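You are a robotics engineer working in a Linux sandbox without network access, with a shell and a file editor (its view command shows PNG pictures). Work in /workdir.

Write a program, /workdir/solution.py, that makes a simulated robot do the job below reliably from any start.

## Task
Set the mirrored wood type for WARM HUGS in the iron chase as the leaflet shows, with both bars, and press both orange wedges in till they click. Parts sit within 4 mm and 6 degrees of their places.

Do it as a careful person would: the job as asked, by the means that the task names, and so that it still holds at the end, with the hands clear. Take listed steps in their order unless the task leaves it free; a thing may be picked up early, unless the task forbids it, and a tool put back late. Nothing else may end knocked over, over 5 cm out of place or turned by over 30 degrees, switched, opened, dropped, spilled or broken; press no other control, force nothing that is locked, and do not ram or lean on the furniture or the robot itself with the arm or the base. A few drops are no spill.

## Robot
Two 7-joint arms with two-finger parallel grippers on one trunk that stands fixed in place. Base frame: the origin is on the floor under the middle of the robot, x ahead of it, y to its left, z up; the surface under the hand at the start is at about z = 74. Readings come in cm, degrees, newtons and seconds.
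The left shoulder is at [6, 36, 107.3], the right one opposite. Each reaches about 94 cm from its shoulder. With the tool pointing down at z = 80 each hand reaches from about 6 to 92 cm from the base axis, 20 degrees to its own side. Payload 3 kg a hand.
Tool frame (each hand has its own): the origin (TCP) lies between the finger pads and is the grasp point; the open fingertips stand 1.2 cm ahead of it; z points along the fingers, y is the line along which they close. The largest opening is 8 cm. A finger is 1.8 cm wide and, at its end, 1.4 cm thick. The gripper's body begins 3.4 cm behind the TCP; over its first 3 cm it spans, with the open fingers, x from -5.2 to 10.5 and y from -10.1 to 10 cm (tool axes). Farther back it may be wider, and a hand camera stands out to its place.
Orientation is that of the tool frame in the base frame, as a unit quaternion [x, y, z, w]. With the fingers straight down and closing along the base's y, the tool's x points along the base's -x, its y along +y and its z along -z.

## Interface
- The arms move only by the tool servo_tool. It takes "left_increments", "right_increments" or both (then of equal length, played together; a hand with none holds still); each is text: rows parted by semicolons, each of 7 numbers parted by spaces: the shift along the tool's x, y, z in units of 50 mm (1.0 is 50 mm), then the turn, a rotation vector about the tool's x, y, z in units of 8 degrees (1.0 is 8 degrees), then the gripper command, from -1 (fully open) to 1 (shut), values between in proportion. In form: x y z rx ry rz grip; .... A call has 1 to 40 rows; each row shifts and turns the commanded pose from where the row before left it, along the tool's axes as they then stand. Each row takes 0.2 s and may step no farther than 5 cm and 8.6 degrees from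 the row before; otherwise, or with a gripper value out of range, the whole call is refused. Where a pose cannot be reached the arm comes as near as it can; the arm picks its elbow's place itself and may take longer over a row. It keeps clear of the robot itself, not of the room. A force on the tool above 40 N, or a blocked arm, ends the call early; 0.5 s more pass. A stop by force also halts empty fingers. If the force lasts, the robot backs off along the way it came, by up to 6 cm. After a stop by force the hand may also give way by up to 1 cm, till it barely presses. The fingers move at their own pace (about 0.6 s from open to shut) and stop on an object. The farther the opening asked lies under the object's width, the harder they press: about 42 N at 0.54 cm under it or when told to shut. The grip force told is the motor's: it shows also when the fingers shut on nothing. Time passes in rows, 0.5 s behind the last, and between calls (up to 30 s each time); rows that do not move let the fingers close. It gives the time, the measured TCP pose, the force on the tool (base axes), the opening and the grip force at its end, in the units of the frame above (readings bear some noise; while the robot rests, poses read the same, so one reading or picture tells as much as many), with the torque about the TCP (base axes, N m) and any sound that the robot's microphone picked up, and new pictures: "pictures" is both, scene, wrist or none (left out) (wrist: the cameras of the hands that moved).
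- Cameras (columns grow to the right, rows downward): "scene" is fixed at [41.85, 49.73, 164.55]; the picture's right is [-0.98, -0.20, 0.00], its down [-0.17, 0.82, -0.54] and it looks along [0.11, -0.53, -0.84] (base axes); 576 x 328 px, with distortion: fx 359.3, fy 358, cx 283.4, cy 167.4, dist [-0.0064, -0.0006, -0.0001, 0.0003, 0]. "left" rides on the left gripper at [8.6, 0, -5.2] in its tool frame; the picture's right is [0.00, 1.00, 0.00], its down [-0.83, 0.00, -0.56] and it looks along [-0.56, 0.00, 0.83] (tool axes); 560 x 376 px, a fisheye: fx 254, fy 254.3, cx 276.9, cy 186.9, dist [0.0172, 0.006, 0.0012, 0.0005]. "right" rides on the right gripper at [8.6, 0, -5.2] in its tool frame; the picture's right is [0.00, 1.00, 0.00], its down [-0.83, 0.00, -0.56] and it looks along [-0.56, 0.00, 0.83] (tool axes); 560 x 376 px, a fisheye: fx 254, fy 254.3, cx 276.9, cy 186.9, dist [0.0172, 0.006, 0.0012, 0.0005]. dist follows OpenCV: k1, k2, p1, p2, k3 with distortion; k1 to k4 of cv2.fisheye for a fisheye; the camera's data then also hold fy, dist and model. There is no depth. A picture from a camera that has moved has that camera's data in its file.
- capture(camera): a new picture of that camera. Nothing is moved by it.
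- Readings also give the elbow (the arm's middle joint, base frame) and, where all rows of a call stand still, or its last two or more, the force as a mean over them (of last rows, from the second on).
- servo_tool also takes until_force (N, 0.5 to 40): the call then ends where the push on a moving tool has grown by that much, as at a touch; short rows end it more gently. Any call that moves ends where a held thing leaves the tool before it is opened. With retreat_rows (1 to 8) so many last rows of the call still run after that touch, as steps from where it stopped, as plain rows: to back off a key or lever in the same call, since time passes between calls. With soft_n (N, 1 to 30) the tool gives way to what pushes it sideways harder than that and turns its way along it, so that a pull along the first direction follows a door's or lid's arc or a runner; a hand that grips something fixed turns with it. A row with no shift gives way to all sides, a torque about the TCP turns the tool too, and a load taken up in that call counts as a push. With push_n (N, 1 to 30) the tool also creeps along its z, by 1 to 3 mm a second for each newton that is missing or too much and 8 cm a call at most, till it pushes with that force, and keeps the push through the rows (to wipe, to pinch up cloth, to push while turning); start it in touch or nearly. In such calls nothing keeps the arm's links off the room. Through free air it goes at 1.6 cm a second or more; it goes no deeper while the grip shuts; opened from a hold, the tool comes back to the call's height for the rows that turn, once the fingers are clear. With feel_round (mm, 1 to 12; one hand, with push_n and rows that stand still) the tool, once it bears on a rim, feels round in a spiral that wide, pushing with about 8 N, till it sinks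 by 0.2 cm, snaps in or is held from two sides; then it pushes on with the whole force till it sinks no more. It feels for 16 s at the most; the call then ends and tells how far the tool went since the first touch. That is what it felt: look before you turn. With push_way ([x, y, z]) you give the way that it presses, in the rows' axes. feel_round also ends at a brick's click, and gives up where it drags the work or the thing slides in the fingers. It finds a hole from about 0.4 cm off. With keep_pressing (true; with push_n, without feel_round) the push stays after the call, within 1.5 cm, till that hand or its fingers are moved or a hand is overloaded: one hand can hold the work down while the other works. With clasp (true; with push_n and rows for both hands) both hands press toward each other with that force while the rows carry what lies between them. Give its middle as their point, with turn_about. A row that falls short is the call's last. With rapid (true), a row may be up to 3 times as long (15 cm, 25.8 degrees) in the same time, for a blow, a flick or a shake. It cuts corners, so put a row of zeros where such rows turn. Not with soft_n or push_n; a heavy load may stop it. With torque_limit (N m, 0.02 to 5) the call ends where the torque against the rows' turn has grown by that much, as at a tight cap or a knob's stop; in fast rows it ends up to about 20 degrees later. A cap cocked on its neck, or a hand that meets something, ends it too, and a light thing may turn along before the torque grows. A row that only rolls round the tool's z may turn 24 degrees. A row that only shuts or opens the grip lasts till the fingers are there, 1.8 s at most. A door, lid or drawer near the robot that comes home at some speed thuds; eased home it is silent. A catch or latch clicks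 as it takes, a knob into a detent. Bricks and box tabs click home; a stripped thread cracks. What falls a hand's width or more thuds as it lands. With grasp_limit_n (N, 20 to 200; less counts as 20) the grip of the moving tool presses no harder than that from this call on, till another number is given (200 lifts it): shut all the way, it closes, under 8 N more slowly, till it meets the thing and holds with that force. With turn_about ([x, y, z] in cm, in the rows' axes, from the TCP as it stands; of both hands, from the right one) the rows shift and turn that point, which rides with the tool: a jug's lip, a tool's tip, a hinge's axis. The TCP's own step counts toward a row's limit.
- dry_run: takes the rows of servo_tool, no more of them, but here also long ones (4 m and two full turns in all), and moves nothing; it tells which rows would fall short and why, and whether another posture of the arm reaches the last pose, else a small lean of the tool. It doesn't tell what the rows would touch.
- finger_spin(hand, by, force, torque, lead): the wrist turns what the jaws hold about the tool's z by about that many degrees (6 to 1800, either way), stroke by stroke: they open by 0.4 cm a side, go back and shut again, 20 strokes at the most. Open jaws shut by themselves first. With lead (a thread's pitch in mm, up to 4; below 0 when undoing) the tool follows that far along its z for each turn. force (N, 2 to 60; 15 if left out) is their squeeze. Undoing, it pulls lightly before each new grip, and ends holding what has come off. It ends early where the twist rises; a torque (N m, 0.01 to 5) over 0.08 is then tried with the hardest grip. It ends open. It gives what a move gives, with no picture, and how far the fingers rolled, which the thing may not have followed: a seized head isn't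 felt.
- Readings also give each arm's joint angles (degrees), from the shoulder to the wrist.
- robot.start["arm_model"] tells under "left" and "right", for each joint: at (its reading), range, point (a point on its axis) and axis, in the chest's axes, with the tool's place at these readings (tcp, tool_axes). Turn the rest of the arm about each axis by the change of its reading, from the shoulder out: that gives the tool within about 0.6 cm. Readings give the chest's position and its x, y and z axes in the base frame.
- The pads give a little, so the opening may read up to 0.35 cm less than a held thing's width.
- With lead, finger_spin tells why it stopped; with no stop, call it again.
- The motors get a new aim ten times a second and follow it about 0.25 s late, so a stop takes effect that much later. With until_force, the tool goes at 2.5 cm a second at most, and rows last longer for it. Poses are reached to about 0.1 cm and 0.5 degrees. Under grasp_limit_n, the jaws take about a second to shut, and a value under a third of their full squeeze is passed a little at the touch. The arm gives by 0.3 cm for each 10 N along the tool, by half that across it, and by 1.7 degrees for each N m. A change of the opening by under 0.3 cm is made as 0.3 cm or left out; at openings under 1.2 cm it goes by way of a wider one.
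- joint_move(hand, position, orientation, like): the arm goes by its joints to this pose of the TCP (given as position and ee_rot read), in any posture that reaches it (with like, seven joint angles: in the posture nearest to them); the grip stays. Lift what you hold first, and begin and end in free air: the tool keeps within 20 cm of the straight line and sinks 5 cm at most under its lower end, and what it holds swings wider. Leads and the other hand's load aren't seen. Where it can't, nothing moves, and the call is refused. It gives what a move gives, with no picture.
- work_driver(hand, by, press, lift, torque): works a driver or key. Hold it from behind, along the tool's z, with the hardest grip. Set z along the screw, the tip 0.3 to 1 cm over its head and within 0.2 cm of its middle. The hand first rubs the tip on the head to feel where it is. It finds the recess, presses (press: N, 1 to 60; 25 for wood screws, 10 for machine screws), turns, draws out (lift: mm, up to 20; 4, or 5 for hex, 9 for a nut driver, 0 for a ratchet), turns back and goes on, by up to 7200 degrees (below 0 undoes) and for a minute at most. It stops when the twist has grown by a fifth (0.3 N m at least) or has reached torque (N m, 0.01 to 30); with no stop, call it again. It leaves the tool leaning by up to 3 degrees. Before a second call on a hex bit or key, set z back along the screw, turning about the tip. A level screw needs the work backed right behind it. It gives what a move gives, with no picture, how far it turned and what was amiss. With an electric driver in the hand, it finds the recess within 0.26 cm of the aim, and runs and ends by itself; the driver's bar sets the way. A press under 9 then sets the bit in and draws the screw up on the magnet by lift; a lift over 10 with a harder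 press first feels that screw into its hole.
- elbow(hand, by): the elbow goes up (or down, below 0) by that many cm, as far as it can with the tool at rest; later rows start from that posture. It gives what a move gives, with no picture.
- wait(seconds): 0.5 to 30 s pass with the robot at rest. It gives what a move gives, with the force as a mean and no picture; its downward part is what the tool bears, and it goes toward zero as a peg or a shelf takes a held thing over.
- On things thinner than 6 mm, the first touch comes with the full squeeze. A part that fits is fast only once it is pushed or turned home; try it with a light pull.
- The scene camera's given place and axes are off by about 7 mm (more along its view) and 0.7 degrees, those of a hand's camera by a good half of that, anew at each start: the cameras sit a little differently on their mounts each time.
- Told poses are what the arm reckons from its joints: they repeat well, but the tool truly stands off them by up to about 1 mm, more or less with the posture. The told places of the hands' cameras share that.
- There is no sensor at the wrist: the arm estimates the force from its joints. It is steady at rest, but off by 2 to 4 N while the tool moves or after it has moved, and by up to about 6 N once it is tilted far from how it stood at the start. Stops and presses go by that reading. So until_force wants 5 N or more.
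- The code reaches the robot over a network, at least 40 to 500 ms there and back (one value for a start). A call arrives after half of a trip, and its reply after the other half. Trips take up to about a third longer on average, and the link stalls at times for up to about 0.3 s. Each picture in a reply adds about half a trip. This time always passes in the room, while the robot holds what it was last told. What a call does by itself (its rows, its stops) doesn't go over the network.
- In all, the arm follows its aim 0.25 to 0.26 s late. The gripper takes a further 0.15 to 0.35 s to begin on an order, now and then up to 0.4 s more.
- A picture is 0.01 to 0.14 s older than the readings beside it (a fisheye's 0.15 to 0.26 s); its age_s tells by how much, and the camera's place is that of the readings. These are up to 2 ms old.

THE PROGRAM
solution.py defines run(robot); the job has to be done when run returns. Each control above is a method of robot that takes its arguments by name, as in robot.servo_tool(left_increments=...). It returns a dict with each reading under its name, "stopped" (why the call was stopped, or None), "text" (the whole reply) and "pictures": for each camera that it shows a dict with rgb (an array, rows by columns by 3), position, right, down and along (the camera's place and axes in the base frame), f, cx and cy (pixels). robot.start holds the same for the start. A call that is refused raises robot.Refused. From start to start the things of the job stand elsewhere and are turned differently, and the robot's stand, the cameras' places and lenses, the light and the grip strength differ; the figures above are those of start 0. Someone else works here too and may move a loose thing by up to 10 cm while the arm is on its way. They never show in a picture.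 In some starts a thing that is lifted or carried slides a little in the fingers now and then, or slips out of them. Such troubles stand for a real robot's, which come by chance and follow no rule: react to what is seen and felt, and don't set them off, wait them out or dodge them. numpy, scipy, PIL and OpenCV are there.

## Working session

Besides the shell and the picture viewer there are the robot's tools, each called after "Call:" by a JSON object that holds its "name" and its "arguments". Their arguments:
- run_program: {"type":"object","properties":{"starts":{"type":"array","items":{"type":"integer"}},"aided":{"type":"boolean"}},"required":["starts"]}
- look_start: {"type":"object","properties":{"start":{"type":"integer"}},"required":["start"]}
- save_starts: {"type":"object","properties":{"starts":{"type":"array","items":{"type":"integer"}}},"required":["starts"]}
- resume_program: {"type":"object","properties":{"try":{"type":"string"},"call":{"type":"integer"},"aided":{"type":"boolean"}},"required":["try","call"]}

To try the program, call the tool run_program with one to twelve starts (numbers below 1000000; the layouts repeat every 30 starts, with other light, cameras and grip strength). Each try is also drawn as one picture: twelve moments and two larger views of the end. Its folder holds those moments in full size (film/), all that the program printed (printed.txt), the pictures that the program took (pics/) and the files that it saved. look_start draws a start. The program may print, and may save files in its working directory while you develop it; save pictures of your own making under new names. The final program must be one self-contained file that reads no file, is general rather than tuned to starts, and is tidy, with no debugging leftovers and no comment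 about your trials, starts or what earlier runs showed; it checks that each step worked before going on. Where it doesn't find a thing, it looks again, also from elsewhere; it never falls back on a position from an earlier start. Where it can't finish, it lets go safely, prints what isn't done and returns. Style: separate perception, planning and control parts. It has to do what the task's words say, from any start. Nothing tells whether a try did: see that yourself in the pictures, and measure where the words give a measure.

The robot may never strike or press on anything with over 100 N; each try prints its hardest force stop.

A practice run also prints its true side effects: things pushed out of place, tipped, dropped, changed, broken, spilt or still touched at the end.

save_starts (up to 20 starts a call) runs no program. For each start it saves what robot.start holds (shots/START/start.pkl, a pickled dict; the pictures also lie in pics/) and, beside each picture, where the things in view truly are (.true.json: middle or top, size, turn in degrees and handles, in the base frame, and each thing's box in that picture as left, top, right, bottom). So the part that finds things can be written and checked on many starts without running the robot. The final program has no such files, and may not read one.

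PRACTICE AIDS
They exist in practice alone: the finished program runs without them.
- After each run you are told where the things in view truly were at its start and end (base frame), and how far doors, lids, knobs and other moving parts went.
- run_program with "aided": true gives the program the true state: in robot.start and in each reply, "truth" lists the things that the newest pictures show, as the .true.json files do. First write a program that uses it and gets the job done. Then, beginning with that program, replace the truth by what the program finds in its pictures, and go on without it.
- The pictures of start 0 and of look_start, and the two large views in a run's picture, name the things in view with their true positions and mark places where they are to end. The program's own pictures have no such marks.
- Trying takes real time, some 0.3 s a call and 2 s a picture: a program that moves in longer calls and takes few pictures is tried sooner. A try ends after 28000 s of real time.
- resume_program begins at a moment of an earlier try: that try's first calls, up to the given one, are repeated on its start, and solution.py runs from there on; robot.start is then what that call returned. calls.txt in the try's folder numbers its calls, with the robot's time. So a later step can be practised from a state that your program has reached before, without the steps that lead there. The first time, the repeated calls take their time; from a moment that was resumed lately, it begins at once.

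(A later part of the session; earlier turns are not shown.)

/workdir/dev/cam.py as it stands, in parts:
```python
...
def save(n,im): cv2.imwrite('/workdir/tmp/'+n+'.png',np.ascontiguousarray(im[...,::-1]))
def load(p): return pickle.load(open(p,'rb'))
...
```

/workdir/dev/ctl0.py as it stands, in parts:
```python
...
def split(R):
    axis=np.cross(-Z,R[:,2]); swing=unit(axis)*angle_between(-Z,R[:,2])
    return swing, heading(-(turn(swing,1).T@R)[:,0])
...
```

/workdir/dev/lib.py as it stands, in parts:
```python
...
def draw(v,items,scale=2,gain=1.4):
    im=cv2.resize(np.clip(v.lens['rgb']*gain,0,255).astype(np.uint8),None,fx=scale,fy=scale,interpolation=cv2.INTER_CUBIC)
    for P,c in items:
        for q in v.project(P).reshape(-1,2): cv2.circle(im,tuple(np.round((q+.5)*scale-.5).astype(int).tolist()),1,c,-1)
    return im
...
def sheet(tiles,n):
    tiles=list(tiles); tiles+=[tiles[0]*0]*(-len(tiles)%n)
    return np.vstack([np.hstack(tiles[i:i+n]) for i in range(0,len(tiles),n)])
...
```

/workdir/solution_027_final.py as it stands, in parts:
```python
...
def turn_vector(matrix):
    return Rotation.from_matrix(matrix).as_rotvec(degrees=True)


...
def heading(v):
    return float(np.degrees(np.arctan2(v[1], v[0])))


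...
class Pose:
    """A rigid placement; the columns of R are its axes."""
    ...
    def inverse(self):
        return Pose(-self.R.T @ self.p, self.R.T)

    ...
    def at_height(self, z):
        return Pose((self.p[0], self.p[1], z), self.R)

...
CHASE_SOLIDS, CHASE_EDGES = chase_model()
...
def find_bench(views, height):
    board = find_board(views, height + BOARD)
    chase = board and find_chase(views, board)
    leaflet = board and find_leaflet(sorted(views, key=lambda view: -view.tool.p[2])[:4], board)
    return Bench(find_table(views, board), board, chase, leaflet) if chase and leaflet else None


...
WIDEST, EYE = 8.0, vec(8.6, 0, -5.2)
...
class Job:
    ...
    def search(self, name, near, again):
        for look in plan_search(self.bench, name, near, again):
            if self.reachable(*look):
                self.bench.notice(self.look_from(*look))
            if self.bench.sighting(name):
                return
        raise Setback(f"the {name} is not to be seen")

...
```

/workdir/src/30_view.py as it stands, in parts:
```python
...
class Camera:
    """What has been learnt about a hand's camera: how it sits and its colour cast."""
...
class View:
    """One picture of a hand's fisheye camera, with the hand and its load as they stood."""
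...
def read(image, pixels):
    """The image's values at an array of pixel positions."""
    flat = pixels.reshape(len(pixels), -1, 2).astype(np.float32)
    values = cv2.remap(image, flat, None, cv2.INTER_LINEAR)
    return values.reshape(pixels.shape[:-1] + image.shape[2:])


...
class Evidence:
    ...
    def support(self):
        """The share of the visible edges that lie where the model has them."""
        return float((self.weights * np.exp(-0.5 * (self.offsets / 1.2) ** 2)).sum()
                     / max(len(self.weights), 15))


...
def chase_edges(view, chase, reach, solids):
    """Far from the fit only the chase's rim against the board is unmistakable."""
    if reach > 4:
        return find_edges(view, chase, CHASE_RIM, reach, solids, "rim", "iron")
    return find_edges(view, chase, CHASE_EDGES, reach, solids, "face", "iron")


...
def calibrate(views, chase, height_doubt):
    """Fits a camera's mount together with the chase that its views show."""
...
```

Call:
{"name": "run_program", "arguments": {"starts": [108,109,110,111,112,113,114,115,116,129,130,132]}}

```text
start 108: the program ran to its end; ended at 828 s after 549 calls; force stops 0; side effects: none; picture: runs/027_start108/film.png
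truly, at the start (base frame, cm): letter w block middle [76.9, -15.5, 75.2], turned 146.0 degrees; letter a block middle [60.5, 36.3, 75.8], turned -129.0 degrees; letter r block middle [36.2, -0.5, 75.8], turned -118.0 degrees; letter m block middle [49.9, 28.4, 75.8], turned -44.0 degrees; heart block middle [69.6, 36.5, 75.5], turned -31.0 degrees; brown reglet bar middle [42.8, 17.4, 75.4], turned 79.0 degrees; fir block middle [53.0, -10.5, 75.8], turned 177.0 degrees; letter h block middle [47.1, 38.2, 75.8], turned -102.0 degrees; letter u block middle [60.2, -10.0, 75.8], turned -61.0 degrees; letter g block middle [63.2, 24.1, 75.8], turned 164.0 degrees; letter s block middle [65.1, -25.6, 75.8], turned -52.0 degrees; snowflake block middle [35.0, 31.5, 75.8], turned -122.0 degrees; blue foot stick middle [40.8, -3.5, 75.4], turned -88.0 degrees; orange quoin wedge middle [37.1, 17.0, 75.3], turned -146.0 degrees; orange quoin wedge middle [47.3, -20.1, 75.3], turned -92.0 degrees; iron chase middle [55.3, 8.0, 75.4], turned -90.0 degrees
truly, at the end (base frame, cm): letter w block middle [59.2, 2.4, 76.2], turned -90.0 degrees; letter a block middle [59.2, 6.0, 76.2], turned -90.0 degrees; letter r block middle [59.2, 8.8, 76.2], turned -90.0 degrees; letter m block middle [59.2, 11.9, 76.2], turned -90.0 degrees; heart block middle [59.2, 14.8, 76.2], turned -90.0 degrees; brown reglet bar middle [56.8, 8.1, 75.8], turned 90.0 degrees; fir block middle [54.4, 1.4, 76.2], turned -90.0 degrees; letter h block middle [54.4, 3.9, 76.2], turned -90.0 degrees; letter u block middle [54.4, 6.6, 76.2], turned -90.0 degrees; letter g block middle [54.4, 9.2, 76.2], turned -90.0 degrees; letter s block middle [54.4, 11.6, 76.2], turned -90.0 degrees; snowflake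 block middle [54.4, 14.3, 76.2], turned -90.0 degrees; blue foot stick middle [52.0, 8.1, 75.8], turned -90.0 degrees; orange quoin wedge middle [50.5, 12.3, 76.0], turned 90.0 degrees; orange quoin wedge middle [50.5, 3.9, 76.0], turned 89.0 degrees; green project board middle [50.8, 8.0, 74.3], turned -90.0 degrees
snowflake: the snowflake is not at its place yet
The form is set and locked.

start 109: the program ran to its end; ended at 923 s after 523 calls; force stops 0; side effects: none; picture: runs/027_start109/film.png
truly, at the start (base frame, cm): letter w block middle [73.1, -19.3, 75.8], turned -62.0 degrees; letter a block middle [67.9, 34.8, 75.8], turned -78.0 degrees; letter r block middle [61.7, -31.1, 75.8], turned 34.0 degrees; letter m block middle [58.5, 24.4, 75.8], turned 53.0 degrees; heart block middle [76.9, 3.7, 75.8], turned 156.0 degrees; brown reglet bar middle [48.1, 15.3, 75.4], turned 112.0 degrees; fir block middle [46.6, -13.8, 75.8], turned 62.0 degrees; letter h block middle [47.6, 32.4, 75.8], turned -171.0 degrees; letter u block middle [87.4, -22.5, 75.2], turned 140.0 degrees; letter g block middle [72.6, 21.5, 75.8], turned 36.0 degrees; letter s block middle [74.7, -13.8, 75.8], turned -96.0 degrees; snowflake block middle [61.0, 18.3, 75.8], turned -161.0 degrees; blue foot stick middle [48.9, -4.2, 75.4], turned 50.0 degrees; orange quoin wedge middle [57.8, 30.4, 75.3], turned -55.0 degrees; orange quoin wedge middle [55.2, -26.1, 75.3], turned 90.0 degrees; green project board middle [60.8, 3.0, 74.3], turned -90.0 degrees
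truly, at the end (base frame, cm): letter w block middle [69.2, -2.6, 76.2], turned -90.0 degrees; letter a block middle [69.2, 0.9, 76.2], turned -90.0 degrees; letter r block middle [69.2, 3.7, 76.2], turned -90.0 degrees; letter m block middle [69.2, 6.8, 76.2], turned -90.0 degrees; heart block middle [69.2, 9.7, 76.2], turned -90.0 degrees; brown reglet bar middle [66.8, 3.1, 75.8], turned 90.0 degrees; fir block middle [64.4, -3.6, 76.2], turned -90.0 degrees; letter h block middle [64.4, -1.1, 76.2], turned -90.0 degrees; letter u block middle [64.4, 1.6, 76.2], turned -90.0 degrees; letter g block middle [64.4, 4.2, 76.2], turned -90.0 degrees; letter s block middle [64.3, 6.6, 76.2], turned -90.0 degrees; snowflake block middle [64.3, 9.2, 76.2], turned -90.0 degrees; blue foot stick middle [62.0, 3.0, 75.8], turned 90.0 degrees; orange quoin wedge middle [60.5, 7.2, 76.0], turned 91.0 degrees; orange quoin wedge middle [60.5, -1.2, 76.0], turned 89.0 degrees
The form is set and locked.

start 110: the program ran to its end; ended at 86 s after 49 calls; force stops 0; side effects: none; picture: runs/027_start110/film.png
truly, at the start (base frame, cm): letter w block middle [67.8, -22.1, 75.8], turned 49.0 degrees; letter a block middle [58.9, 37.6, 75.8], turned -17.0 degrees; letter r block middle [52.1, 24.7, 75.8], turned 129.0 degrees; letter m block middle [46.8, 34.9, 75.8], turned 85.0 degrees; heart block middle [62.1, -4.6, 75.8], turned -41.0 degrees; brown reglet bar middle [34.8, 27.5, 75.4], turned 56.0 degrees; fir block middle [43.9, -22.1, 75.8], turned 101.0 degrees; letter h block middle [39.9, 39.5, 75.8], turned 165.0 degrees; letter u block middle [70.2, -16.4, 75.5], turned 71.0 degrees; letter g block middle [68.9, 33.1, 75.6],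 turned 3.0 degrees; letter s block middle [56.2, -16.0, 75.8], turned -13.0 degrees; snowflake block middle [46.1, 26.7, 75.8], turned -44.0 degrees; blue foot stick middle [39.3, -8.0, 75.4], turned -23.0 degrees; orange quoin wedge middle [44.5, 6.0, 75.3], turned -73.0 degrees; orange quoin wedge middle [34.9, 11.7, 75.3], turned -6.0 degrees; iron chase middle [55.3, 8.0, 75.4], turned -90.0 degrees
truly, at the end (base frame, cm): letter w block middle [67.8, -22.1, 75.8], turned 49.0 degrees; letter a block middle [58.9, 37.6, 75.8], turned -17.0 degrees; letter r block middle [52.1, 24.7, 75.8], turned 129.0 degrees; letter m block middle [46.8, 34.9, 75.8], turned 85.0 degrees; heart block middle [62.1, -4.6, 75.8], turned -41.0 degrees; brown reglet bar middle [34.8, 27.5, 75.4], turned 56.0 degrees; fir block middle [43.9, -22.1, 75.8], turned 101.0 degrees; letter h block middle [39.9, 39.5, 75.8], turned 165.0 degrees; letter u block middle [70.2, -16.4, 75.5], turned 71.0 degrees; letter g block middle [68.9, 33.1, 75.6], turned 3.0 degrees; letter s block middle [56.2, -16.0, 75.8], turned -13.0 degrees; snowflake block middle [46.1, 26.7, 75.8], turned -44.0 degrees; blue foot stick middle [39.3, -8.0, 75.4], turned -23.0 degrees; orange quoin wedge middle [44.5, 6.0, 75.3], turned -73.0 degrees; orange quoin wedge middle [34.9, 11.7, 75.3], turned -6.0 degrees; green project board middle [50.8, 8.0, 74.3], turned -90.0 degrees
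Stopped: the views of the chase do not agree
Not done: the heart is not set; the M is not set; the R is not set; the A is not set; the W is not set; the reglet is not set; the snowflake is not set; the S is not set; the G is not set; the U is not set; the H is not set; the fir is not set; the foot stick is not set; the left wedge is not set; the right wedge is not set; the wedges have not both clicked

start 111: the program ran to its end; ended at 825 s after 544 calls; force stops 0; side effects: none; picture: runs/027_start111/film.png
truly, at the start (base frame, cm): letter w block middle [66.3, -15.0, 75.8], turned -7.0 degrees; letter a block middle [65.9, 31.1, 75.8], turned -8.0 degrees; letter r block middle [58.9, -22.9, 75.8], turned -16.0 degrees; letter m block middle [43.9, 15.4, 75.8], turned -107.0 degrees; heart block middle [70.3, 14.7, 75.8], turned -46.0 degrees; brown reglet bar middle [46.9, 3.2, 75.4], turned 81.0 degrees; fir block middle [37.5, -8.8, 75.6], turned -42.0 degrees; letter h block middle [40.4, 4.7, 75.8], turned 20.0 degrees; letter u block middle [74.5, -30.3, 75.5], turned -159.0 degrees; letter g block middle [72.7, 27.4, 75.8], turned -110.0 degrees; letter s block middle [61.6, -34.7, 75.8], turned -49.0 degrees; snowflake block middle [56.4, 33.6, 75.8], turned -34.0 degrees; blue foot stick middle [44.7, -19.3, 75.4], turned 96.0 degrees; orange quoin wedge middle [43.6, 29.3, 75.3], turned 126.0 degrees; orange quoin wedge middle [69.3, -38.8, 75.0], turned -20.0 degrees; iron chase middle [60.3, -2.0, 75.4], turned -90.0 degrees
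truly, at the end (base frame, cm): letter w block middle [64.2, -7.6, 76.2], turned -90.0 degrees; letter a block middle [64.2, -4.0, 76.2], turned -90.0 degrees; letter r block middle [64.2, -1.2, 76.2], turned -90.0 degrees; letter m block middle [64.3, 1.9, 76.2], turned -90.0 degrees; heart block middle [64.3, 4.8, 76.2], turned -90.0 degrees; brown reglet bar middle [61.8, -1.8, 75.8], turned 90.0 degrees; fir block middle [59.4, -8.5, 76.2], turned -90.0 degrees; letter h block middle [59.4, -6.0, 76.2], turned -90.0 degrees; letter u block middle [59.4, -3.3, 76.2], turned -90.0 degrees; letter g block middle [59.5, -0.7, 76.2], turned -90.0 degrees; letter s block middle [59.5, 1.7, 76.2], turned -90.0 degrees; snowflake block middle [59.5, 4.3, 76.2], turned -90.0 degrees; blue foot stick middle [57.0, -1.9, 75.8], turned 90.0 degrees; orange quoin wedge middle [55.6, 2.3, 76.0], turned -90.0 degrees; orange quoin wedge middle [55.6, -6.1, 76.0], turned 90.0 degrees
The form is set and locked.

start 112: the program ran to its end; ended at 896 s after 546 calls; force stops 0; side effects: none; picture: runs/027_start112/film.png
truly, at the start (base frame, cm): letter w block middle [78.0, -24.7, 75.8], turned -91.0 degrees; letter a block middle [84.4, 35.2, 75.5], turned -93.0 degrees; letter r block middle [61.4, -23.6, 75.8], turned 9.0 degrees; letter m block middle [59.3, 33.4, 75.8], turned -77.0 degrees; heart block middle [78.3, 40.8, 75.8], turned -33.0 degrees; brown reglet bar middle [54.5, 13.9, 75.4], turned 95.0 degrees; fir block middle [66.3, -5.8, 75.8], turned 106.0 degrees; letter h block middle [61.2, 42.9, 75.8], turned -180.0 degrees; letter u block middle [87.2, -22.5, 75.2], turned 154.0 degrees; letter g block middle [77.2, 26.7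, 75.8], turned -104.0 degrees; letter s block middle [74.7, -8.2, 75.8], turned 95.0 degrees; snowflake block middle [49.6, 18.1, 75.8], turned -141.0 degrees; blue foot stick middle [50.8, -15.4, 75.4], turned -84.0 degrees; orange quoin wedge middle [66.0, 45.2, 75.0], turned 151.0 degrees; orange quoin wedge middle [55.6, -15.3, 75.3], turned -130.0 degrees; green project board middle [65.8, 8.0, 74.3], turned -90.0 degrees
truly, at the end (base frame, cm): letter w block middle [74.2, 2.4, 76.2], turned -90.0 degrees; letter a block middle [74.2, 5.9, 76.2], turned -90.0 degrees; letter r block middle [74.2, 8.7, 76.2], turned -90.0 degrees; letter m block middle [74.2, 11.8, 76.2], turned -90.0 degrees; heart block middle [74.2, 14.7, 76.2], turned -90.0 degrees; brown reglet bar middle [71.8, 8.0, 75.8], turned 90.0 degrees; fir block middle [69.3, 1.4, 76.2], turned -90.0 degrees; letter h block middle [69.4, 3.9, 76.2], turned -90.0 degrees; letter u block middle [69.4, 6.6, 76.2], turned -90.0 degrees; letter g block middle [69.4, 9.2, 76.2], turned -90.0 degrees; letter s block middle [69.3, 11.6, 76.2], turned -90.0 degrees; snowflake block middle [69.3, 14.2, 76.2], turned -90.0 degrees; blue foot stick middle [66.9, 8.0, 75.8], turned -90.0 degrees; orange quoin wedge middle [65.5, 12.2, 76.0], turned 90.0 degrees; orange quoin wedge middle [65.5, 3.8, 76.0], turned 90.0 degrees
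The form is set and locked.

start 113: the program ran to its end; ended at 788 s after 507 calls; force stops 0; side effects: none; picture: runs/027_start113/film.png
truly, at the start (base frame, cm): letter w block middle [71.7, -11.8, 75.8], turned 19.0 degrees; letter a block middle [69.4, 40.8, 75.8], turned 177.0 degrees; letter r block middle [53.0, -13.8, 75.8], turned -32.0 degrees; letter m block middle [51.7, 36.4, 75.8], turned -157.0 degrees; heart block middle [70.2, 27.4, 75.8], turned -34.0 degrees; brown reglet bar middle [41.5, 41.3, 75.4], turned 128.0 degrees; fir block middle [37.0, 8.7, 75.5], turned 132.0 degrees; letter h block middle [56.3, 48.8, 75.8], turned 61.0 degrees; letter u block middle [62.7, -11.7, 75.8], turned 120.0 degrees; letter g block middle [65.1, 33.4, 75.8], turned -158.0 degrees; letter s block middle [61.8, -20.5, 75.8], turned 24.0 degrees; snowflake block middle [60.2, -4.9, 75.8], turned -133.0 degrees; blue foot stick middle [46.1, -5.4, 75.4], turned -2.0 degrees; orange quoin wedge middle [41.4, 18.5, 75.3], turned -100.0 degrees; orange quoin wedge middle [40.6, -8.9, 75.3], turned -176.0 degrees; iron chase middle [60.3, 13.0, 75.4], turned -90.0 degrees
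truly, at the end (base frame, cm): letter w block middle [64.2, 7.3, 76.2], turned -90.0 degrees; letter a block middle [64.2, 10.9, 76.2], turned -90.0 degrees; letter r block middle [64.2, 13.7, 76.2], turned -90.0 degrees; letter m block middle [64.2, 16.8, 76.2], turned -90.0 degrees; heart block middle [64.2, 19.7, 76.2], turned -90.0 degrees; brown reglet bar middle [61.8, 13.0, 75.8], turned 90.0 degrees; fir block middle [59.4, 6.4, 76.2], turned -90.0 degrees; letter h block middle [59.4, 8.9, 76.2], turned -90.0 degrees; letter u block middle [59.4, 11.6, 76.2], turned -90.0 degrees; letter g block middle [59.4, 14.2, 76.2], turned -90.0 degrees; letter s block middle [59.4, 16.6, 76.2], turned -90.0 degrees; snowflake block middle [59.4, 19.2, 76.2], turned -90.0 degrees; blue foot stick middle [57.0, 13.0, 75.8], turned -90.0 degrees; orange quoin wedge middle [55.5, 17.2, 76.0], turned 90.0 degrees; orange quoin wedge middle [55.5, 8.8, 76.0], turned 92.0 degrees; green project board middle [55.8, 13.0, 74.3], turned -90.0 degrees
S: stopped in row 9 (right hand): the held thing left the tool; the commanded pose is now the measured one
The form is set and locked.

start 114: the program ran to its end; ended at 861 s after 558 calls; force stops 0; side effects: none; picture: runs/027_start114/film.png
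truly, at the start (base frame, cm): letter w block middle [62.2, -20.7, 75.8], turned -34.0 degrees; letter a block middle [57.8, 41.1, 75.8], turned 21.0 degrees; letter r block middle [55.5, -26.3, 75.8], turned 101.0 degrees; letter m block middle [43.0, 32.3, 75.8], turned 106.0 degrees; heart block middle [53.6, 35.6, 75.8], turned -57.0 degrees; brown reglet bar middle [33.8, 12.8, 75.4], turned 98.0 degrees; fir block middle [35.1, -2.8, 75.8], turned -93.0 degrees; letter h block middle [36.6, 39.4, 75.8], turned 110.0 degrees; letter u block middle [55.4, -9.2, 75.8], turned -135.0 degrees; letter g block middle [61.1, 30.9, 75.8], turned -65.0 degrees; letter s block middle [61.0, 5.3, 75.8], turned -173.0 degrees; snowflake block middle [29.0, 6.9, 75.8], turned -172.0 degrees; blue foot stick middle [41.2, -27.4, 75.4], turned -28.0 degrees; orange quoin wedge middle [47.9, 43.1, 75.3], turned 64.0 degrees; orange quoin wedge middle [34.9, -14.8, 75.3], turned -65.0 degrees; iron chase middle [50.3, 8.0, 75.4], turned -90.0 degrees
truly, at the end (base frame, cm): letter w block middle [54.2, 2.4, 76.2], turned -90.0 degrees; letter a block middle [54.2, 6.0, 76.2], turned -90.0 degrees; letter r block middle [54.2, 8.8, 76.2], turned -90.0 degrees; letter m block middle [54.2, 11.9, 76.2], turned -90.0 degrees; heart block middle [54.2, 14.8, 76.2], turned -90.0 degrees; brown reglet bar middle [51.8, 8.0, 75.8], turned 90.0 degrees; fir block middle [49.4, 1.4, 76.2], turned -90.0 degrees; letter h block middle [49.4, 3.9, 76.2], turned -90.0 degrees; letter u block middle [49.4, 6.6, 76.2], turned -90.0 degrees; letter g block middle [49.4, 9.2, 76.2], turned -90.0 degrees; letter s block middle [49.4, 11.6, 76.2], turned -90.0 degrees; snowflake block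 middle [49.4, 14.3, 76.2], turned -90.0 degrees; blue foot stick middle [47.0, 8.2, 75.8], turned -90.0 degrees; orange quoin wedge middle [45.6, 12.3, 76.0], turned 91.0 degrees; orange quoin wedge middle [45.5, 3.9, 76.0], turned 89.0 degrees; green project board middle [45.8, 8.0, 74.3], turned -90.0 degrees
A: stopped in row 11 (left hand): the held thing left the tool; the commanded pose is now the measured one
reglet: the part has slipped
The form is set and locked.

start 115: the program ran to its end; ended at 1180 s after 653 calls; force stops 0; side effects: none; picture: runs/027_start115/film.png
truly, at the start (base frame, cm): letter w block middle [72.2, -27.1, 75.8], turned -163.0 degrees; letter a block middle [66.7, 35.8, 75.8], turned 65.0 degrees; letter r block middle [40.5, -17.5, 75.8], turned 50.0 degrees; letter m block middle [55.2, 37.8, 75.8], turned 19.0 degrees; heart block middle [66.2, 22.0, 75.8], turned 97.0 degrees; brown reglet bar middle [36.3, 22.3, 74.6], turned 84.0 degrees; fir block middle [60.4, -11.8, 75.8], turned -154.0 degrees; letter h block middle [52.0, 17.4, 75.8], turned 41.0 degrees; letter u block middle [71.1, -11.2, 75.8], turned 61.0 degrees; letter g block middle [68.7, 26.1, 75.8], turned -85.0 degrees; letter s block middle [65.3, -17.7, 75.8], turned 86.0 degrees; snowflake block middle [48.7, 37.0, 75.8], turned 130.0 degrees; blue foot stick middle [42.5, 8.8, 75.4], turned 91.0 degrees; orange quoin wedge middle [45.2, 30.1, 75.3], turned -169.0 degrees; orange quoin wedge middle [49.4, -13.1, 75.3], turned -73.0 degrees; letterpress leaflet middle [88.6, 0.9, 87.3], turned -92.0 degrees
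truly, at the end (base frame, cm): letter w block middle [64.2, -2.6, 76.2], turned -90.0 degrees; letter a block middle [64.2, 0.9, 76.2], turned -90.0 degrees; letter r block middle [64.2, 3.7, 76.2], turned -90.0 degrees; letter m block middle [64.2, 6.8, 76.2], turned -90.0 degrees; heart block middle [64.2, 9.7, 76.2], turned -90.0 degrees; brown reglet bar middle [61.8, 3.1, 75.8], turned 90.0 degrees; fir block middle [59.4, -3.6, 76.2], turned -90.0 degrees; letter h block middle [59.4, -1.2, 76.2], turned -90.0 degrees; letter u block middle [59.4, 1.5, 76.2], turned -90.0 degrees; letter g block middle [59.4, 4.1, 76.2], turned -90.0 degrees; letter s block middle [59.4, 6.5, 76.2], turned -90.0 degrees; snowflake block middle [59.4, 9.2, 76.2], turned -90.0 degrees; blue foot stick middle [57.0, 3.1, 75.8], turned 90.0 degrees; orange quoin wedge middle [55.5, 7.2, 76.0], turned -90.0 degrees; orange quoin wedge middle [55.5, -1.2, 76.0], turned 90.0 degrees
The form is set and locked.

start 116: the program ran to its end; ended at 902 s after 565 calls; force stops 0; side effects: none; picture: runs/027_start116/film.png
truly, at the start (base frame, cm): letter w block middle [71.1, -10.5, 75.8], turned -63.0 degrees; letter a block middle [71.2, 31.9, 75.8], turned 86.0 degrees; letter r block middle [46.7, -36.0, 75.8], turned 87.0 degrees; letter m block middle [41.2, 26.8, 75.8], turned 108.0 degrees; heart block middle [66.3, 13.0, 75.8], turned -98.0 degrees; brown reglet bar middle [55.5, 24.2, 75.4], turned -31.0 degrees; fir block middle [56.5, -34.5, 75.8], turned 9.0 degrees; letter h block middle [40.8, 16.5, 75.8], turned -85.0 degrees; letter u block middle [65.4, -30.1, 75.8], turned 104.0 degrees; letter g block middle [84.1, 26.6, 75.2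], turned -67.0 degrees; letter s block middle [70.1, -35.1, 75.8], turned -80.0 degrees; snowflake block middle [41.2, 5.3, 75.8], turned 105.0 degrees; blue foot stick middle [44.2, -10.8, 75.4], turned 6.0 degrees; orange quoin wedge middle [46.6, -5.0, 75.3], turned -71.0 degrees; orange quoin wedge middle [42.8, -17.4, 75.3], turned 147.0 degrees; iron chase middle [60.3, -2.0, 75.4], turned -90.0 degrees
truly, at the end (base frame, cm): letter w block middle [64.2, -7.6, 76.2], turned -90.0 degrees; letter a block middle [64.2, -4.0, 76.2], turned -90.0 degrees; letter r block middle [64.2, -1.2, 76.2], turned -90.0 degrees; letter m block middle [64.2, 1.9, 76.2], turned -90.0 degrees; heart block middle [64.2, 4.8, 76.2], turned -90.0 degrees; brown reglet bar middle [61.8, -1.9, 75.8], turned -90.0 degrees; fir block middle [59.4, -8.5, 76.2], turned -90.0 degrees; letter h block middle [59.4, -6.0, 76.2], turned -90.0 degrees; letter u block middle [59.4, -3.3, 76.2], turned -90.0 degrees; letter g block middle [59.4, -0.7, 76.2], turned -90.0 degrees; letter s block middle [59.4, 1.7, 76.2], turned -90.0 degrees; snowflake block middle [59.4, 4.3, 76.2], turned -90.0 degrees; blue foot stick middle [57.0, -1.8, 75.8], turned 90.0 degrees; orange quoin wedge middle [55.5, 2.3, 76.0], turned 89.0 degrees; orange quoin wedge middle [55.5, -6.1, 76.0], turned 91.0 degrees
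reglet: stopped in row 3 (left hand): the held thing left the tool; the commanded pose is now the measured one
snowflake: the snowflake is not at its place yet
G: stopped in row 3 (left hand): the held thing left the tool; the commanded pose is now the measured one
The form is set and locked.

start 129: the program ran to its end; ended at 1075 s after 529 calls; force stops 0; side effects: none; picture: runs/027_start129/film.png
truly, at the start (base frame, cm): letter w block middle [71.2, 3.1, 75.8], turned -142.0 degrees; letter a block middle [71.0, 17.0, 75.8], turned -27.0 degrees; letter r block middle [48.2, -6.8, 75.8], turned -128.0 degrees; letter m block middle [38.8, 21.5, 75.8], turned -158.0 degrees; heart block middle [71.8, 25.2, 75.8], turned -60.0 degrees; brown reglet bar middle [46.6, 41.8, 75.4], turned 29.0 degrees; fir block middle [42.1, 5.7, 75.8], turned -171.0 degrees; letter h block middle [39.5, 12.8, 75.8], turned 72.0 degrees; letter u block middle [61.2, -19.0, 75.8], turned 154.0 degrees; letter g block middle [65.9, 27.9, 75.8], turned 7.0 degrees; letter s block middle [68.6, -23.6, 75.8], turned 93.0 degrees; snowflake block middle [58.2, 36.4, 75.8], turned -128.0 degrees; blue foot stick middle [50.0, -18.7, 75.4], turned -27.0 degrees; orange quoin wedge middle [46.9, 15.5, 75.3], turned 53.0 degrees; orange quoin wedge middle [50.6, -1.4, 75.3], turned -84.0 degrees; iron chase middle [60.3, 8.0, 75.4], turned -90.0 degrees
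truly, at the end (base frame, cm): letter w block middle [64.2, 2.4, 76.2], turned -90.0 degrees; letter a block middle [64.2, 6.0, 76.2], turned -90.0 degrees; letter r block middle [64.1, 8.8, 76.2], turned -90.0 degrees; letter m block middle [64.1, 11.9, 76.2], turned -90.0 degrees; heart block middle [64.1, 14.8, 76.2], turned -90.0 degrees; brown reglet bar middle [61.7, 8.1, 75.8], turned -90.0 degrees; fir block middle [59.4, 1.4, 76.2], turned -90.0 degrees; letter h block middle [59.4, 3.9, 76.2], turned -90.0 degrees; letter u block middle [59.4, 6.6, 76.2], turned -90.0 degrees; letter g block middle [59.3, 9.2, 76.2], turned -90.0 degrees; letter s block middle [59.3, 11.6, 76.2], turned -90.0 degrees; snowflake block middle [59.3, 14.3, 76.2], turned -90.0 degrees; blue foot stick middle [56.9, 8.0, 75.8], turned -90.0 degrees; orange quoin wedge middle [55.5, 12.3, 76.0], turned 89.0 degrees; orange quoin wedge middle [55.5, 3.9, 76.0], turned 91.0 degrees
M: stopped in row 3 (left hand): the held thing left the tool; the commanded pose is now the measured one
U: stopped in row 8 (right hand): the held thing left the tool; the commanded pose is now the measured one
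U: the U is not at its place yet
The form is set and locked.

start 130: the program ran to its end; ended at 981 s after 550 calls; force stops 0; side effects: none; picture: runs/027_start130/film.png
truly, at the start (base frame, cm): letter w block middle [64.8, -17.8, 75.8], turned -128.0 degrees; letter a block middle [67.7, 31.6, 75.8], turned -109.0 degrees; letter r block middle [37.5, -18.5, 75.6], turned 178.0 degrees; letter m block middle [60.2, 34.7, 75.6], turned -55.0 degrees; heart block middle [71.5, 9.3, 75.8], turned 172.0 degrees; brown reglet bar middle [51.2, 12.1, 75.4], turned -171.0 degrees; fir block middle [58.9, -34.2, 75.8], turned -141.0 degrees; letter h block middle [53.4, 33.4, 75.8], turned -124.0 degrees; letter u block middle [70.6, 1.8, 75.8], turned 112.0 degrees; letter g block middle [74.7, 31.7, 75.5], turned -102.0 degrees; letter s block middle [74.4, -26.8, 75.6], turned 71.0 degrees; snowflake block middle [45.4, 25.0, 75.8], turned 132.0 degrees; blue foot stick middle [49.6, -33.8, 75.4], turned -97.0 degrees; orange quoin wedge middle [47.8, -8.8, 75.3], turned 168.0 degrees; orange quoin wedge middle [50.0, -19.7, 75.3], turned 84.0 degrees; iron chase middle [60.3, -2.0, 75.4], turned -90.0 degrees
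truly, at the end (base frame, cm): letter w block middle [64.2, -7.6, 76.2], turned -90.0 degrees; letter a block middle [64.2, -4.0, 76.2], turned -90.0 degrees; letter r block middle [64.2, -1.2, 76.2], turned -90.0 degrees; letter m block middle [64.2, 1.9, 76.2], turned -90.0 degrees; heart block middle [64.2, 4.8, 76.2], turned -90.0 degrees; brown reglet bar middle [61.8, -1.9, 75.8], turned -90.0 degrees; fir block middle [59.4, -8.6, 76.2], turned -90.0 degrees; letter h block middle [59.4, -6.1, 76.2], turned -90.0 degrees; letter u block middle [59.4, -3.4, 76.2], turned -90.0 degrees; letter g block middle [59.4, -0.8, 76.2], turned -90.0 degrees; letter s block middle [59.4, 1.6, 76.2], turned -90.0 degrees; snowflake block middle [59.4, 4.3, 76.2], turned -90.0 degrees; blue foot stick middle [57.0, -1.9, 75.8], turned -90.0 degrees; orange quoin wedge middle [55.5, 2.3, 76.0], turned 91.0 degrees; orange quoin wedge middle [55.5, -6.1, 76.0], turned 90.0 degrees
The form is set and locked.

start 132: the program ran to its end; ended at 904 s after 527 calls; force stops 0; side effects: none; picture: runs/027_start132/film.png
truly, at the start (base frame, cm): letter w block middle [66.1, 1.7, 75.8], turned 59.0 degrees; letter a block middle [63.5, 17.5, 75.8], turned -179.0 degrees; letter r block middle [33.5, -20.4, 75.8], turned -28.0 degrees; letter m block middle [50.1, 25.5, 75.8], turned 152.0 degrees; heart block middle [67.3, 22.7, 75.8], turned 166.0 degrees; brown reglet bar middle [41.7, 14.4, 75.4], turned -88.0 degrees; fir block middle [41.8, -29.3, 75.8], turned 37.0 degrees; letter h block middle [53.3, 16.7, 75.8], turned 127.0 degrees; letter u block middle [69.4, -24.9, 75.5], turned 153.0 degrees; letter g block middle [66.7,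 -8.6, 75.8], turned 106.0 degrees; letter s block middle [65.7, -19.1, 75.8], turned 124.0 degrees; snowflake block middle [67.8, 38.0, 75.8], turned 5.0 degrees; blue foot stick middle [47.7, -18.0, 75.4], turned 5.0 degrees; orange quoin wedge middle [32.8, 16.3, 75.1], turned 50.0 degrees; orange quoin wedge middle [49.4, -26.0, 75.3], turned -110.0 degrees; iron chase middle [55.3, 3.0, 75.4], turned -90.0 degrees
truly, at the end (base frame, cm): letter w block middle [59.2, -2.6, 76.2], turned -90.0 degrees; letter a block middle [59.2, 0.9, 76.2], turned -90.0 degrees; letter r block middle [59.2, 3.7, 76.2], turned -90.0 degrees; letter m block middle [59.2, 6.8, 76.2], turned -90.0 degrees; heart block middle [59.2, 9.7, 76.2], turned -90.0 degrees; brown reglet bar middle [56.8, 3.0, 75.8], turned -90.0 degrees; fir block middle [54.4, -3.7, 76.2], turned -90.0 degrees; letter h block middle [54.4, -1.2, 76.2], turned -90.0 degrees; letter u block middle [54.4, 1.5, 76.2], turned -90.0 degrees; letter g block middle [54.4, 4.1, 76.2], turned -90.0 degrees; letter s block middle [54.4, 6.5, 76.2], turned -90.0 degrees; snowflake block middle [54.4, 9.2, 76.2], turned -90.0 degrees; blue foot stick middle [52.0, 3.0, 75.8], turned 90.0 degrees; orange quoin wedge middle [50.5, -1.2, 76.0], turned 91.0 degrees; orange quoin wedge middle [50.5, 7.2, 76.0], turned 90.0 degrees
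The form is set and locked.
```

```bash
cd /workdir && ls runs/027_start110/pics | grep png | tr '\n' ' '; cut -c1-150 runs/027_start110/calls.txt | head -60; cat dev/strip.py
```

```text
000_left.png 000_right.png 000_scene.png 005_left.png 007_left.png 011_right.png 014_right.png 018_left.png 020_left.png 023_left.png 025_left.png 028_left.png 030_left.png 033_left.png 042_right.png 045_right.png 047_right.png 050_right.png 053_right.png 055_right.png 058_right.png 1 1.7 s servo_tool
2 4.0 s servo_tool
3 5.8 s servo_tool
4 6.7 s servo_tool
5 8.6 s servo_tool
6 9.6 s servo_tool
7 11.9 s servo_tool
8 13.7 s servo_tool
9 14.7 s servo_tool
10 17.3 s servo_tool
11 18.2 s servo_tool
12 21.2 s servo_tool
13 25.0 s servo_tool
14 26.0 s servo_tool
15 27.6 s servo_tool
16 28.5 s servo_tool
17 32.3 s servo_tool
18 33.3 s servo_tool
19 34.8 s servo_tool
20 35.7 s servo_tool
21 38.4 s servo_tool
22 39.3 s servo_tool
23 42.0 s servo_tool
24 42.9 s servo_tool
25 44.4 s servo_tool
26 45.4 s servo_tool
27 47.2 s servo_tool
28 50.8 s servo_tool
29 52.1 s servo_tool
30 53.6 s servo_tool
31 55.9 s joint_move
32 59.0 s servo_tool
33 60.0 s servo_tool
34 61.6 s servo_tool
35 62.6 s servo_tool
36 66.3 s servo_tool
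37 67.3 s servo_tool
38 68.8 s servo_tool
39 69.7 s servo_tool
40 72.4 s servo_tool
41 73.4 s servo_tool
42 76.0 s servo_tool
43 77.0 s servo_tool
44 78.5 s servo_tool
45 79.4 s servo_tool
46 80.6 s servo_tool
47 81.6 s servo_tool
48 83.0 s servo_tool
49 85.8 s joint_move
import sys,glob
from PIL import Image,ImageDraw,ImageEnhance
run=sys.argv[1]; ids=sys.argv[2:]
W,H=500,375
S=Image.new('RGB',(3*W,((len(ids)+2)//3)*H))
for i,n in enumerate(ids):
    f=glob.glob(f'runs/{run}/pics/{n}_*.png')[0]
    im=ImageEnhance.Brightness(Image.open(f).convert('RGB').crop((80,40,480,340)).resize((W,H),Image.LANCZOS)).enhance(1.3)
    ImageDraw.Draw(im).text((4,4),f.split('/')[-1],fill='yellow'); S.paste(im,(i%3*W,i//3*H))
S.save('tmp/a.png')
```

View /workdir/runs/027_start110/film.png

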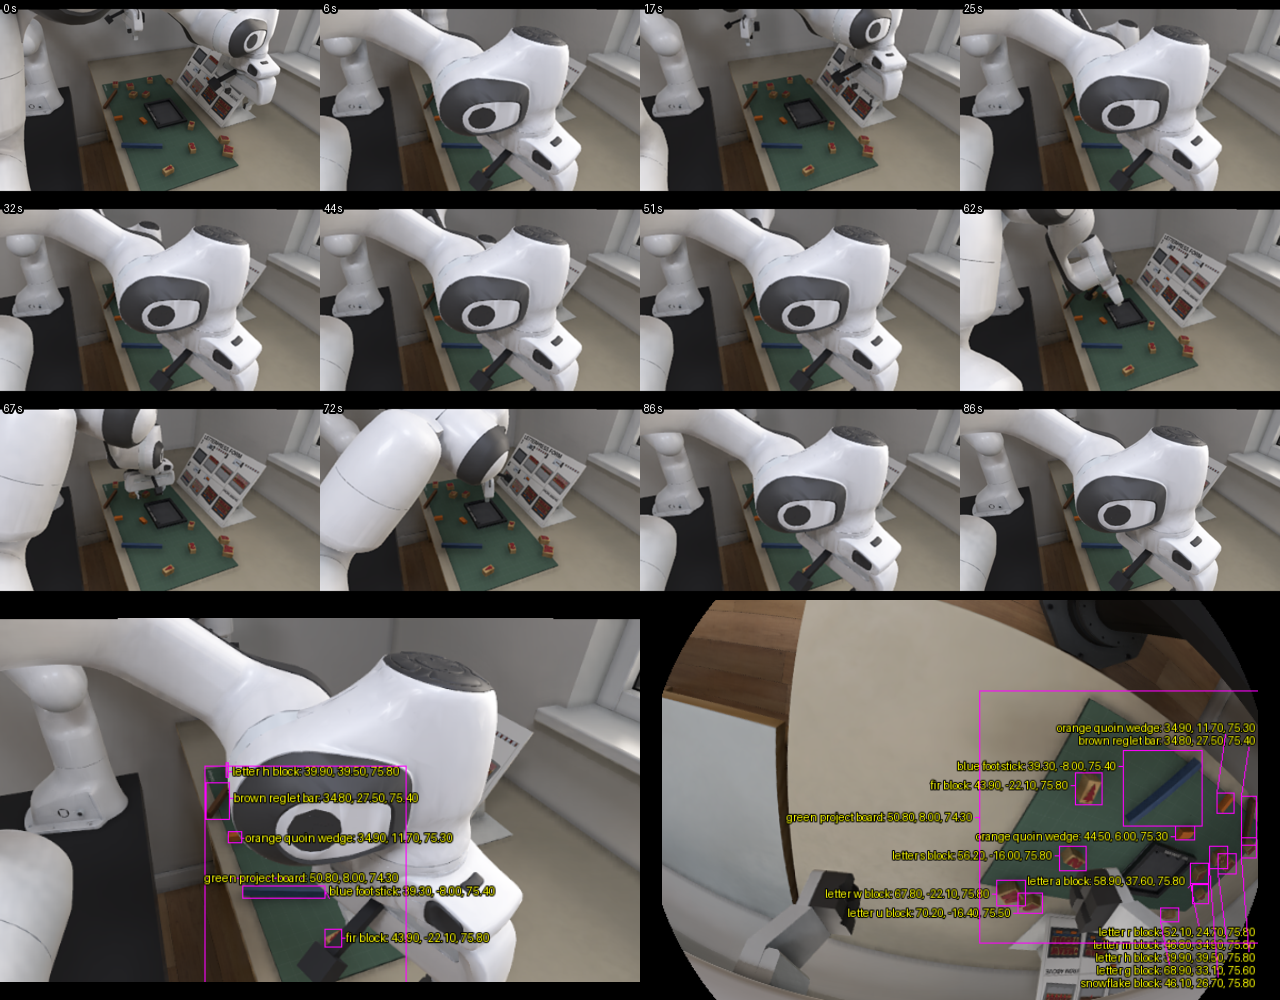

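```bash
cd /workdir && cat > tmp/t.py <<'EOF'
exec(open('/workdir/dev/lib.py').read())
run='027_start110'
def pv(name,cam):
    f=glob.glob(f'/workdir/runs/{run}/pics/{name}.png')[0]; pic=json.load(open(f[:-4]+'.json')); pic['rgb']=np.array(Image.open(f).convert('RGB'))
    l,_,r=np.linalg.svd(np.array([pic[k] for k in ('right','down','along')]).T)
    told=Pose(pic['position'],l@r)
    side=name.split('_')[1]
    p0=json.load(open(f'/workdir/runs/{run}/pics/000_{side}.json'))
    nominal=Pose(EYE,np.array([[0,1,0],[-0.83,0,-0.56],[-0.56,0,0.83]]).T); l,_,r=np.linalg.svd(nominal.R); nominal=Pose(EYE,l@r)
    return View(pic,cam,told@nominal.inverse(),8.0)
cams={'left':Camera(),'right':Camera()}
first=[pv(n,cams[n.split('_')[1]]) for n in ('005_left','007_left','011_right','014_right')]
B=find_bench(first,74.0); print(B.chase.p,heading(B.chase.R[:,0]))
L=[pv(f'{n:03d}_left',cams['left']) for n in (18,20,23,25,28,30,33)]
c,s=calibrate(L,B.chase,0.3); print(c.p,s,cams['left'].mount.p,turn_vector(cams['left'].mount.R))
c,s=calibrate(L,c.at_height(74.97),0.01); print(c.p,s,cams['left'].mount.p,turn_vector(cams['left'].mount.R))
R=[pv(f'{n:03d}_right',cams['right']) for n in (42,45,47,50,53,55,58)]
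tiles=[draw(v,[(c@CHASE_EDGES[:,:3],(255,255,0))],1) for v in R[:4]]
c2,s=calibrate(R,c,0.01); print(c2.p,s,cams['right'].mount.p,turn_vector(cams['right'].mount.R),cams['right'].cast,cams['left'].cast)
for v in R[:4]:
    e=chase_edges(v,c2,2,[]); good=e.weights*np.exp(-0.5*(e.offsets/1.2)**2)
    tiles.append(draw(v,[(e.points[good>0.5],(0,255,0)),(e.points[good<=0.5],(255,0,0))],1))
print([round(chase_edges(v,c2,2,[]).support(),2) for v in R])
save('a',sheet([tiles[i//2+4*(i%2)] for i in range(8)],2))
EOF
python tmp/t.py
```

```text
[55.   7.5 75. ] 0.0
[55.29  8.03 74.97] 0.8876910233470994 [ 0.07 -0.04  0.57] [-0.17  0.08  0.  ]
[55.29  8.03 74.97] 0.8877630241042151 [ 0.07 -0.04  0.57] [-0.17  0.08  0.  ]
[54.82  8.11 74.97] 0.05367487515528112 [ 0.07  0.2  -0.55] [-0.09  0.03  0.03] [0. 0.] [-0.04  0.09]
[0.04, 0.07, 0.06, 0.05, 0.05, 0.06, 0.05]
```

View /workdir/tmp/a.png

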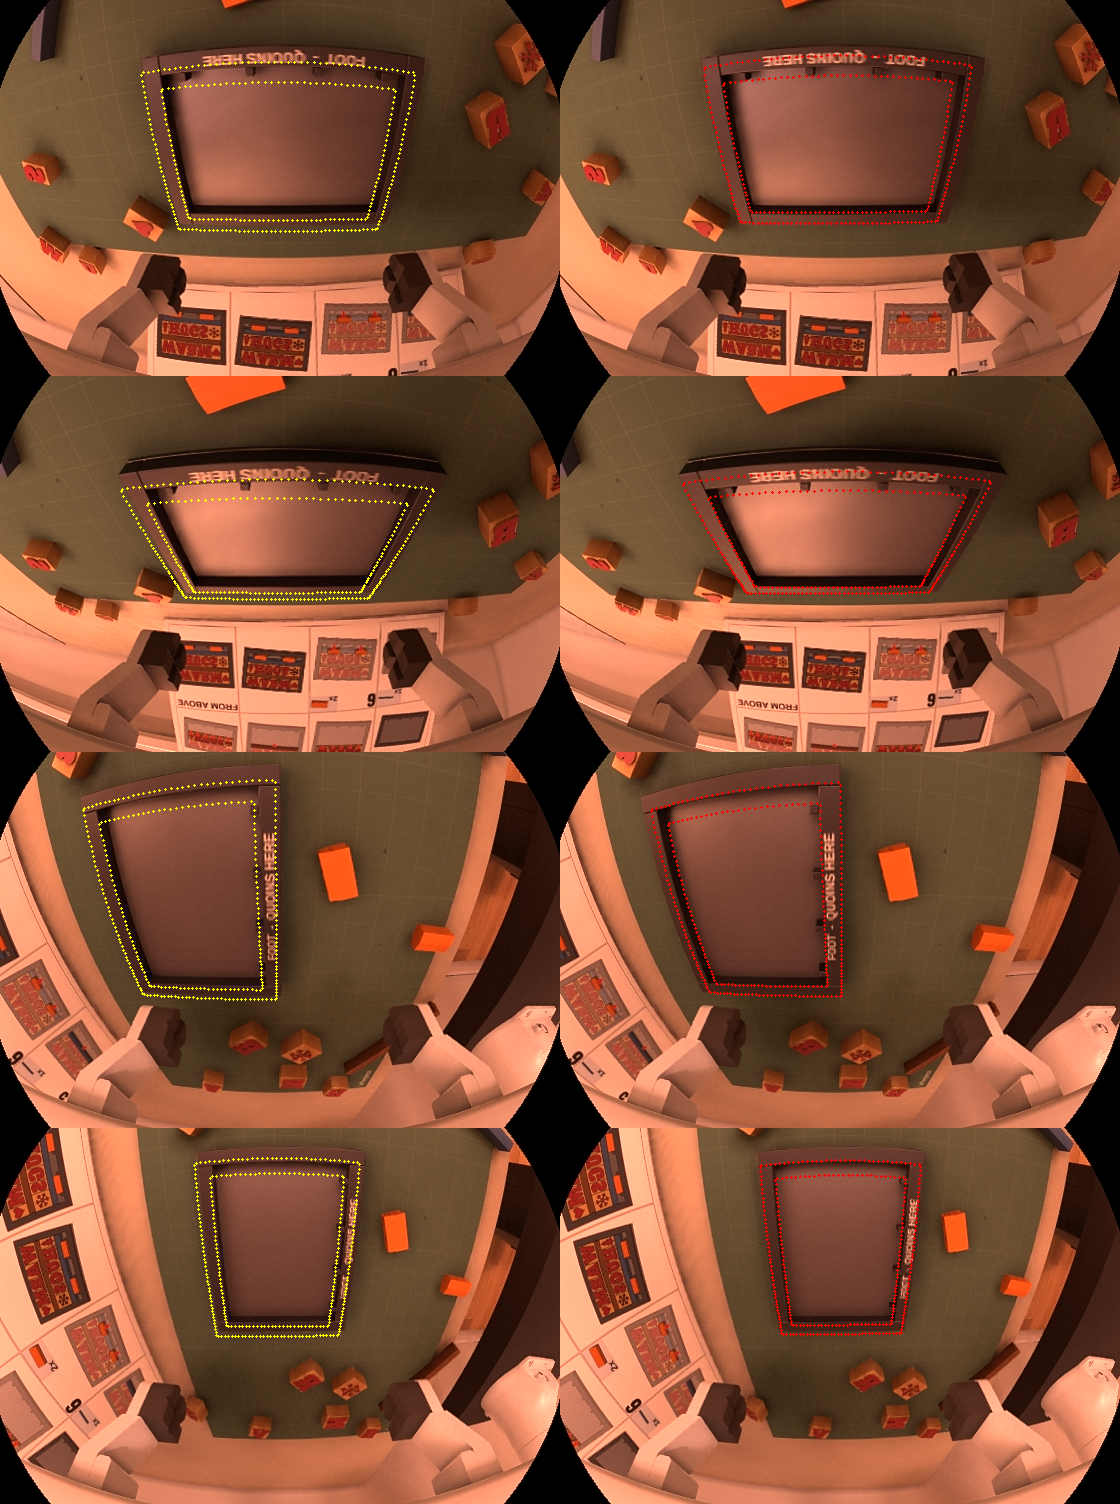

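Call:
{"name": "save_starts", "arguments": {"starts": [1000,1001,1002,1003,1004,1005,1006,1007,1008,1009,1010,1011,1012,1013,1014,1015,1016,1017,1018,1019]}}

```text
shots/1000: start.pkl, pics/000_scene.true.json, pics/000_right.true.json, pics/000_left.true.json
shots/1001: start.pkl, pics/000_scene.true.json, pics/000_right.true.json, pics/000_left.true.json
shots/1002: start.pkl, pics/000_scene.true.json, pics/000_right.true.json, pics/000_left.true.json
shots/1003: start.pkl, pics/000_scene.true.json, pics/000_right.true.json, pics/000_left.true.json
shots/1004: start.pkl, pics/000_scene.true.json, pics/000_right.true.json, pics/000_left.true.json
shots/1005: start.pkl, pics/000_scene.true.json, pics/000_right.true.json, pics/000_left.true.json
shots/1006: start.pkl, pics/000_scene.true.json, pics/000_right.true.json, pics/000_left.true.json
shots/1007: start.pkl, pics/000_scene.true.json, pics/000_right.true.json, pics/000_left.true.json
shots/1008: start.pkl, pics/000_scene.true.json, pics/000_right.true.json, pics/000_left.true.json
shots/1009: start.pkl, pics/000_scene.true.json, pics/000_right.true.json, pics/000_left.true.json
shots/1010: start.pkl, pics/000_scene.true.json, pics/000_right.true.json, pics/000_left.true.json
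shots/1011: start.pkl, pics/000_scene.true.json, pics/000_right.true.json, pics/000_left.true.json
shots/1012: start.pkl, pics/000_scene.true.json, pics/000_right.true.json, pics/000_left.true.json
shots/1013: start.pkl, pics/000_scene.true.json, pics/000_right.true.json, pics/000_left.true.json
shots/1014: start.pkl, pics/000_scene.true.json, pics/000_right.true.json, pics/000_left.true.json
shots/1015: start.pkl, pics/000_scene.true.json, pics/000_right.true.json, pics/000_left.true.json
shots/1016: start.pkl, pics/000_scene.true.json, pics/000_right.true.json, pics/000_left.true.json
shots/1017: start.pkl, pics/000_scene.true.json, pics/000_right.true.json, pics/000_left.true.json
shots/1018: start.pkl, pics/000_scene.true.json, pics/000_right.true.json, pics/000_left.true.json
shots/1019: start.pkl, pics/000_scene.true.json, pics/000_right.true.json, pics/000_left.true.json
```

```bash
cd /workdir && cat > tmp/t.py <<'EOF'
import glob,numpy as np,cv2,re
from PIL import Image
np.set_printoptions(suppress=True,linewidth=200,precision=2)
seen={}
for f in sorted(glob.glob('runs/*/pics/000_left.png')+glob.glob('runs/*/pics/000_right.png')+glob.glob('shots/*/pics/000_left.png')+glob.glob('shots/*/pics/000_right.png')):
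    s=int(re.search(r'(?:start|shots/)(\d+)',f).group(1)); seen.setdefault((s,f.split('_')[-1][:-4]),f)
rows=[]
for k,f in sorted(seen.items()):
    im=np.array(Image.open(f).convert('RGB')).astype(np.float32)
    p=np.median(im[355:372,230:330].reshape(-1,3),0); l=np.log(p+4)
    rows.append((l[0]-l[1],l[2]-l[1],p[1],k,f))
A=np.array([r[:3] for r in rows]); print(len(A)); print(np.percentile(A,[0,1,5,25,50,75,95,99,100],axis=0))
m=np.median(A,0)
top=sorted(rows,key=lambda r:-np.hypot(r[0]-m[0],r[1]-m[1]))[:12]
for r in top: print(np.array(r[:3]),r[3])
dark=sorted(rows,key=lambda r:r[2]); ex=top[:8]+dark[:2]+dark[-2:]
T=[cv2.resize(np.array(Image.open(r[4]).convert('RGB')),(420,282),interpolation=cv2.INTER_AREA) for r in ex]
for t,r in zip(T,ex): cv2.putText(t,str(r[3]),(5,15),0,0.5,(255,255,0))
Image.fromarray(np.vstack([np.hstack(T[i:i+3]) for i in range(0,12,3)])).save('tmp/a.png')
EOF
python tmp/t.py; ls shots | wc -l
```

```text
172
[[ -0.06  -0.33  58.  ]
 [ -0.04  -0.23  62.13]
 [ -0.01  -0.19  75.55]
 [  0.03  -0.16  93.  ]
 [  0.06  -0.12 106.  ]
 [  0.08  -0.09 118.25]
 [  0.12  -0.05 148.45]
 [  0.17   0.   164.36]
 [  0.54   0.05 198.  ]]
[ 0.54 -0.33 89.  ] (110, 'right')
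[ -0.05   0.05 124.  ] (1005, 'left')
[ -0.01   0.02 124.  ] (110, 'left')
[ 0.14 -0.24 98.  ] (1015, 'right')
[ 0.19 -0.08 58.  ] (12, 'left')
[ 0.15 -0.23 85.  ] (18, 'right')
[-0.06 -0.06 92.  ] (1019, 'left')
[ -0.02  -0.01 146.  ] (1017, 'left')
[  0.01   0.   136.  ] (1005, 'right')
[ -0.01  -0.02 133.  ] (88, 'right')
[ -0.03  -0.05 116.  ] (13, 'left')
[  0.    -0.03 104.  ] (93, 'right')
50
```

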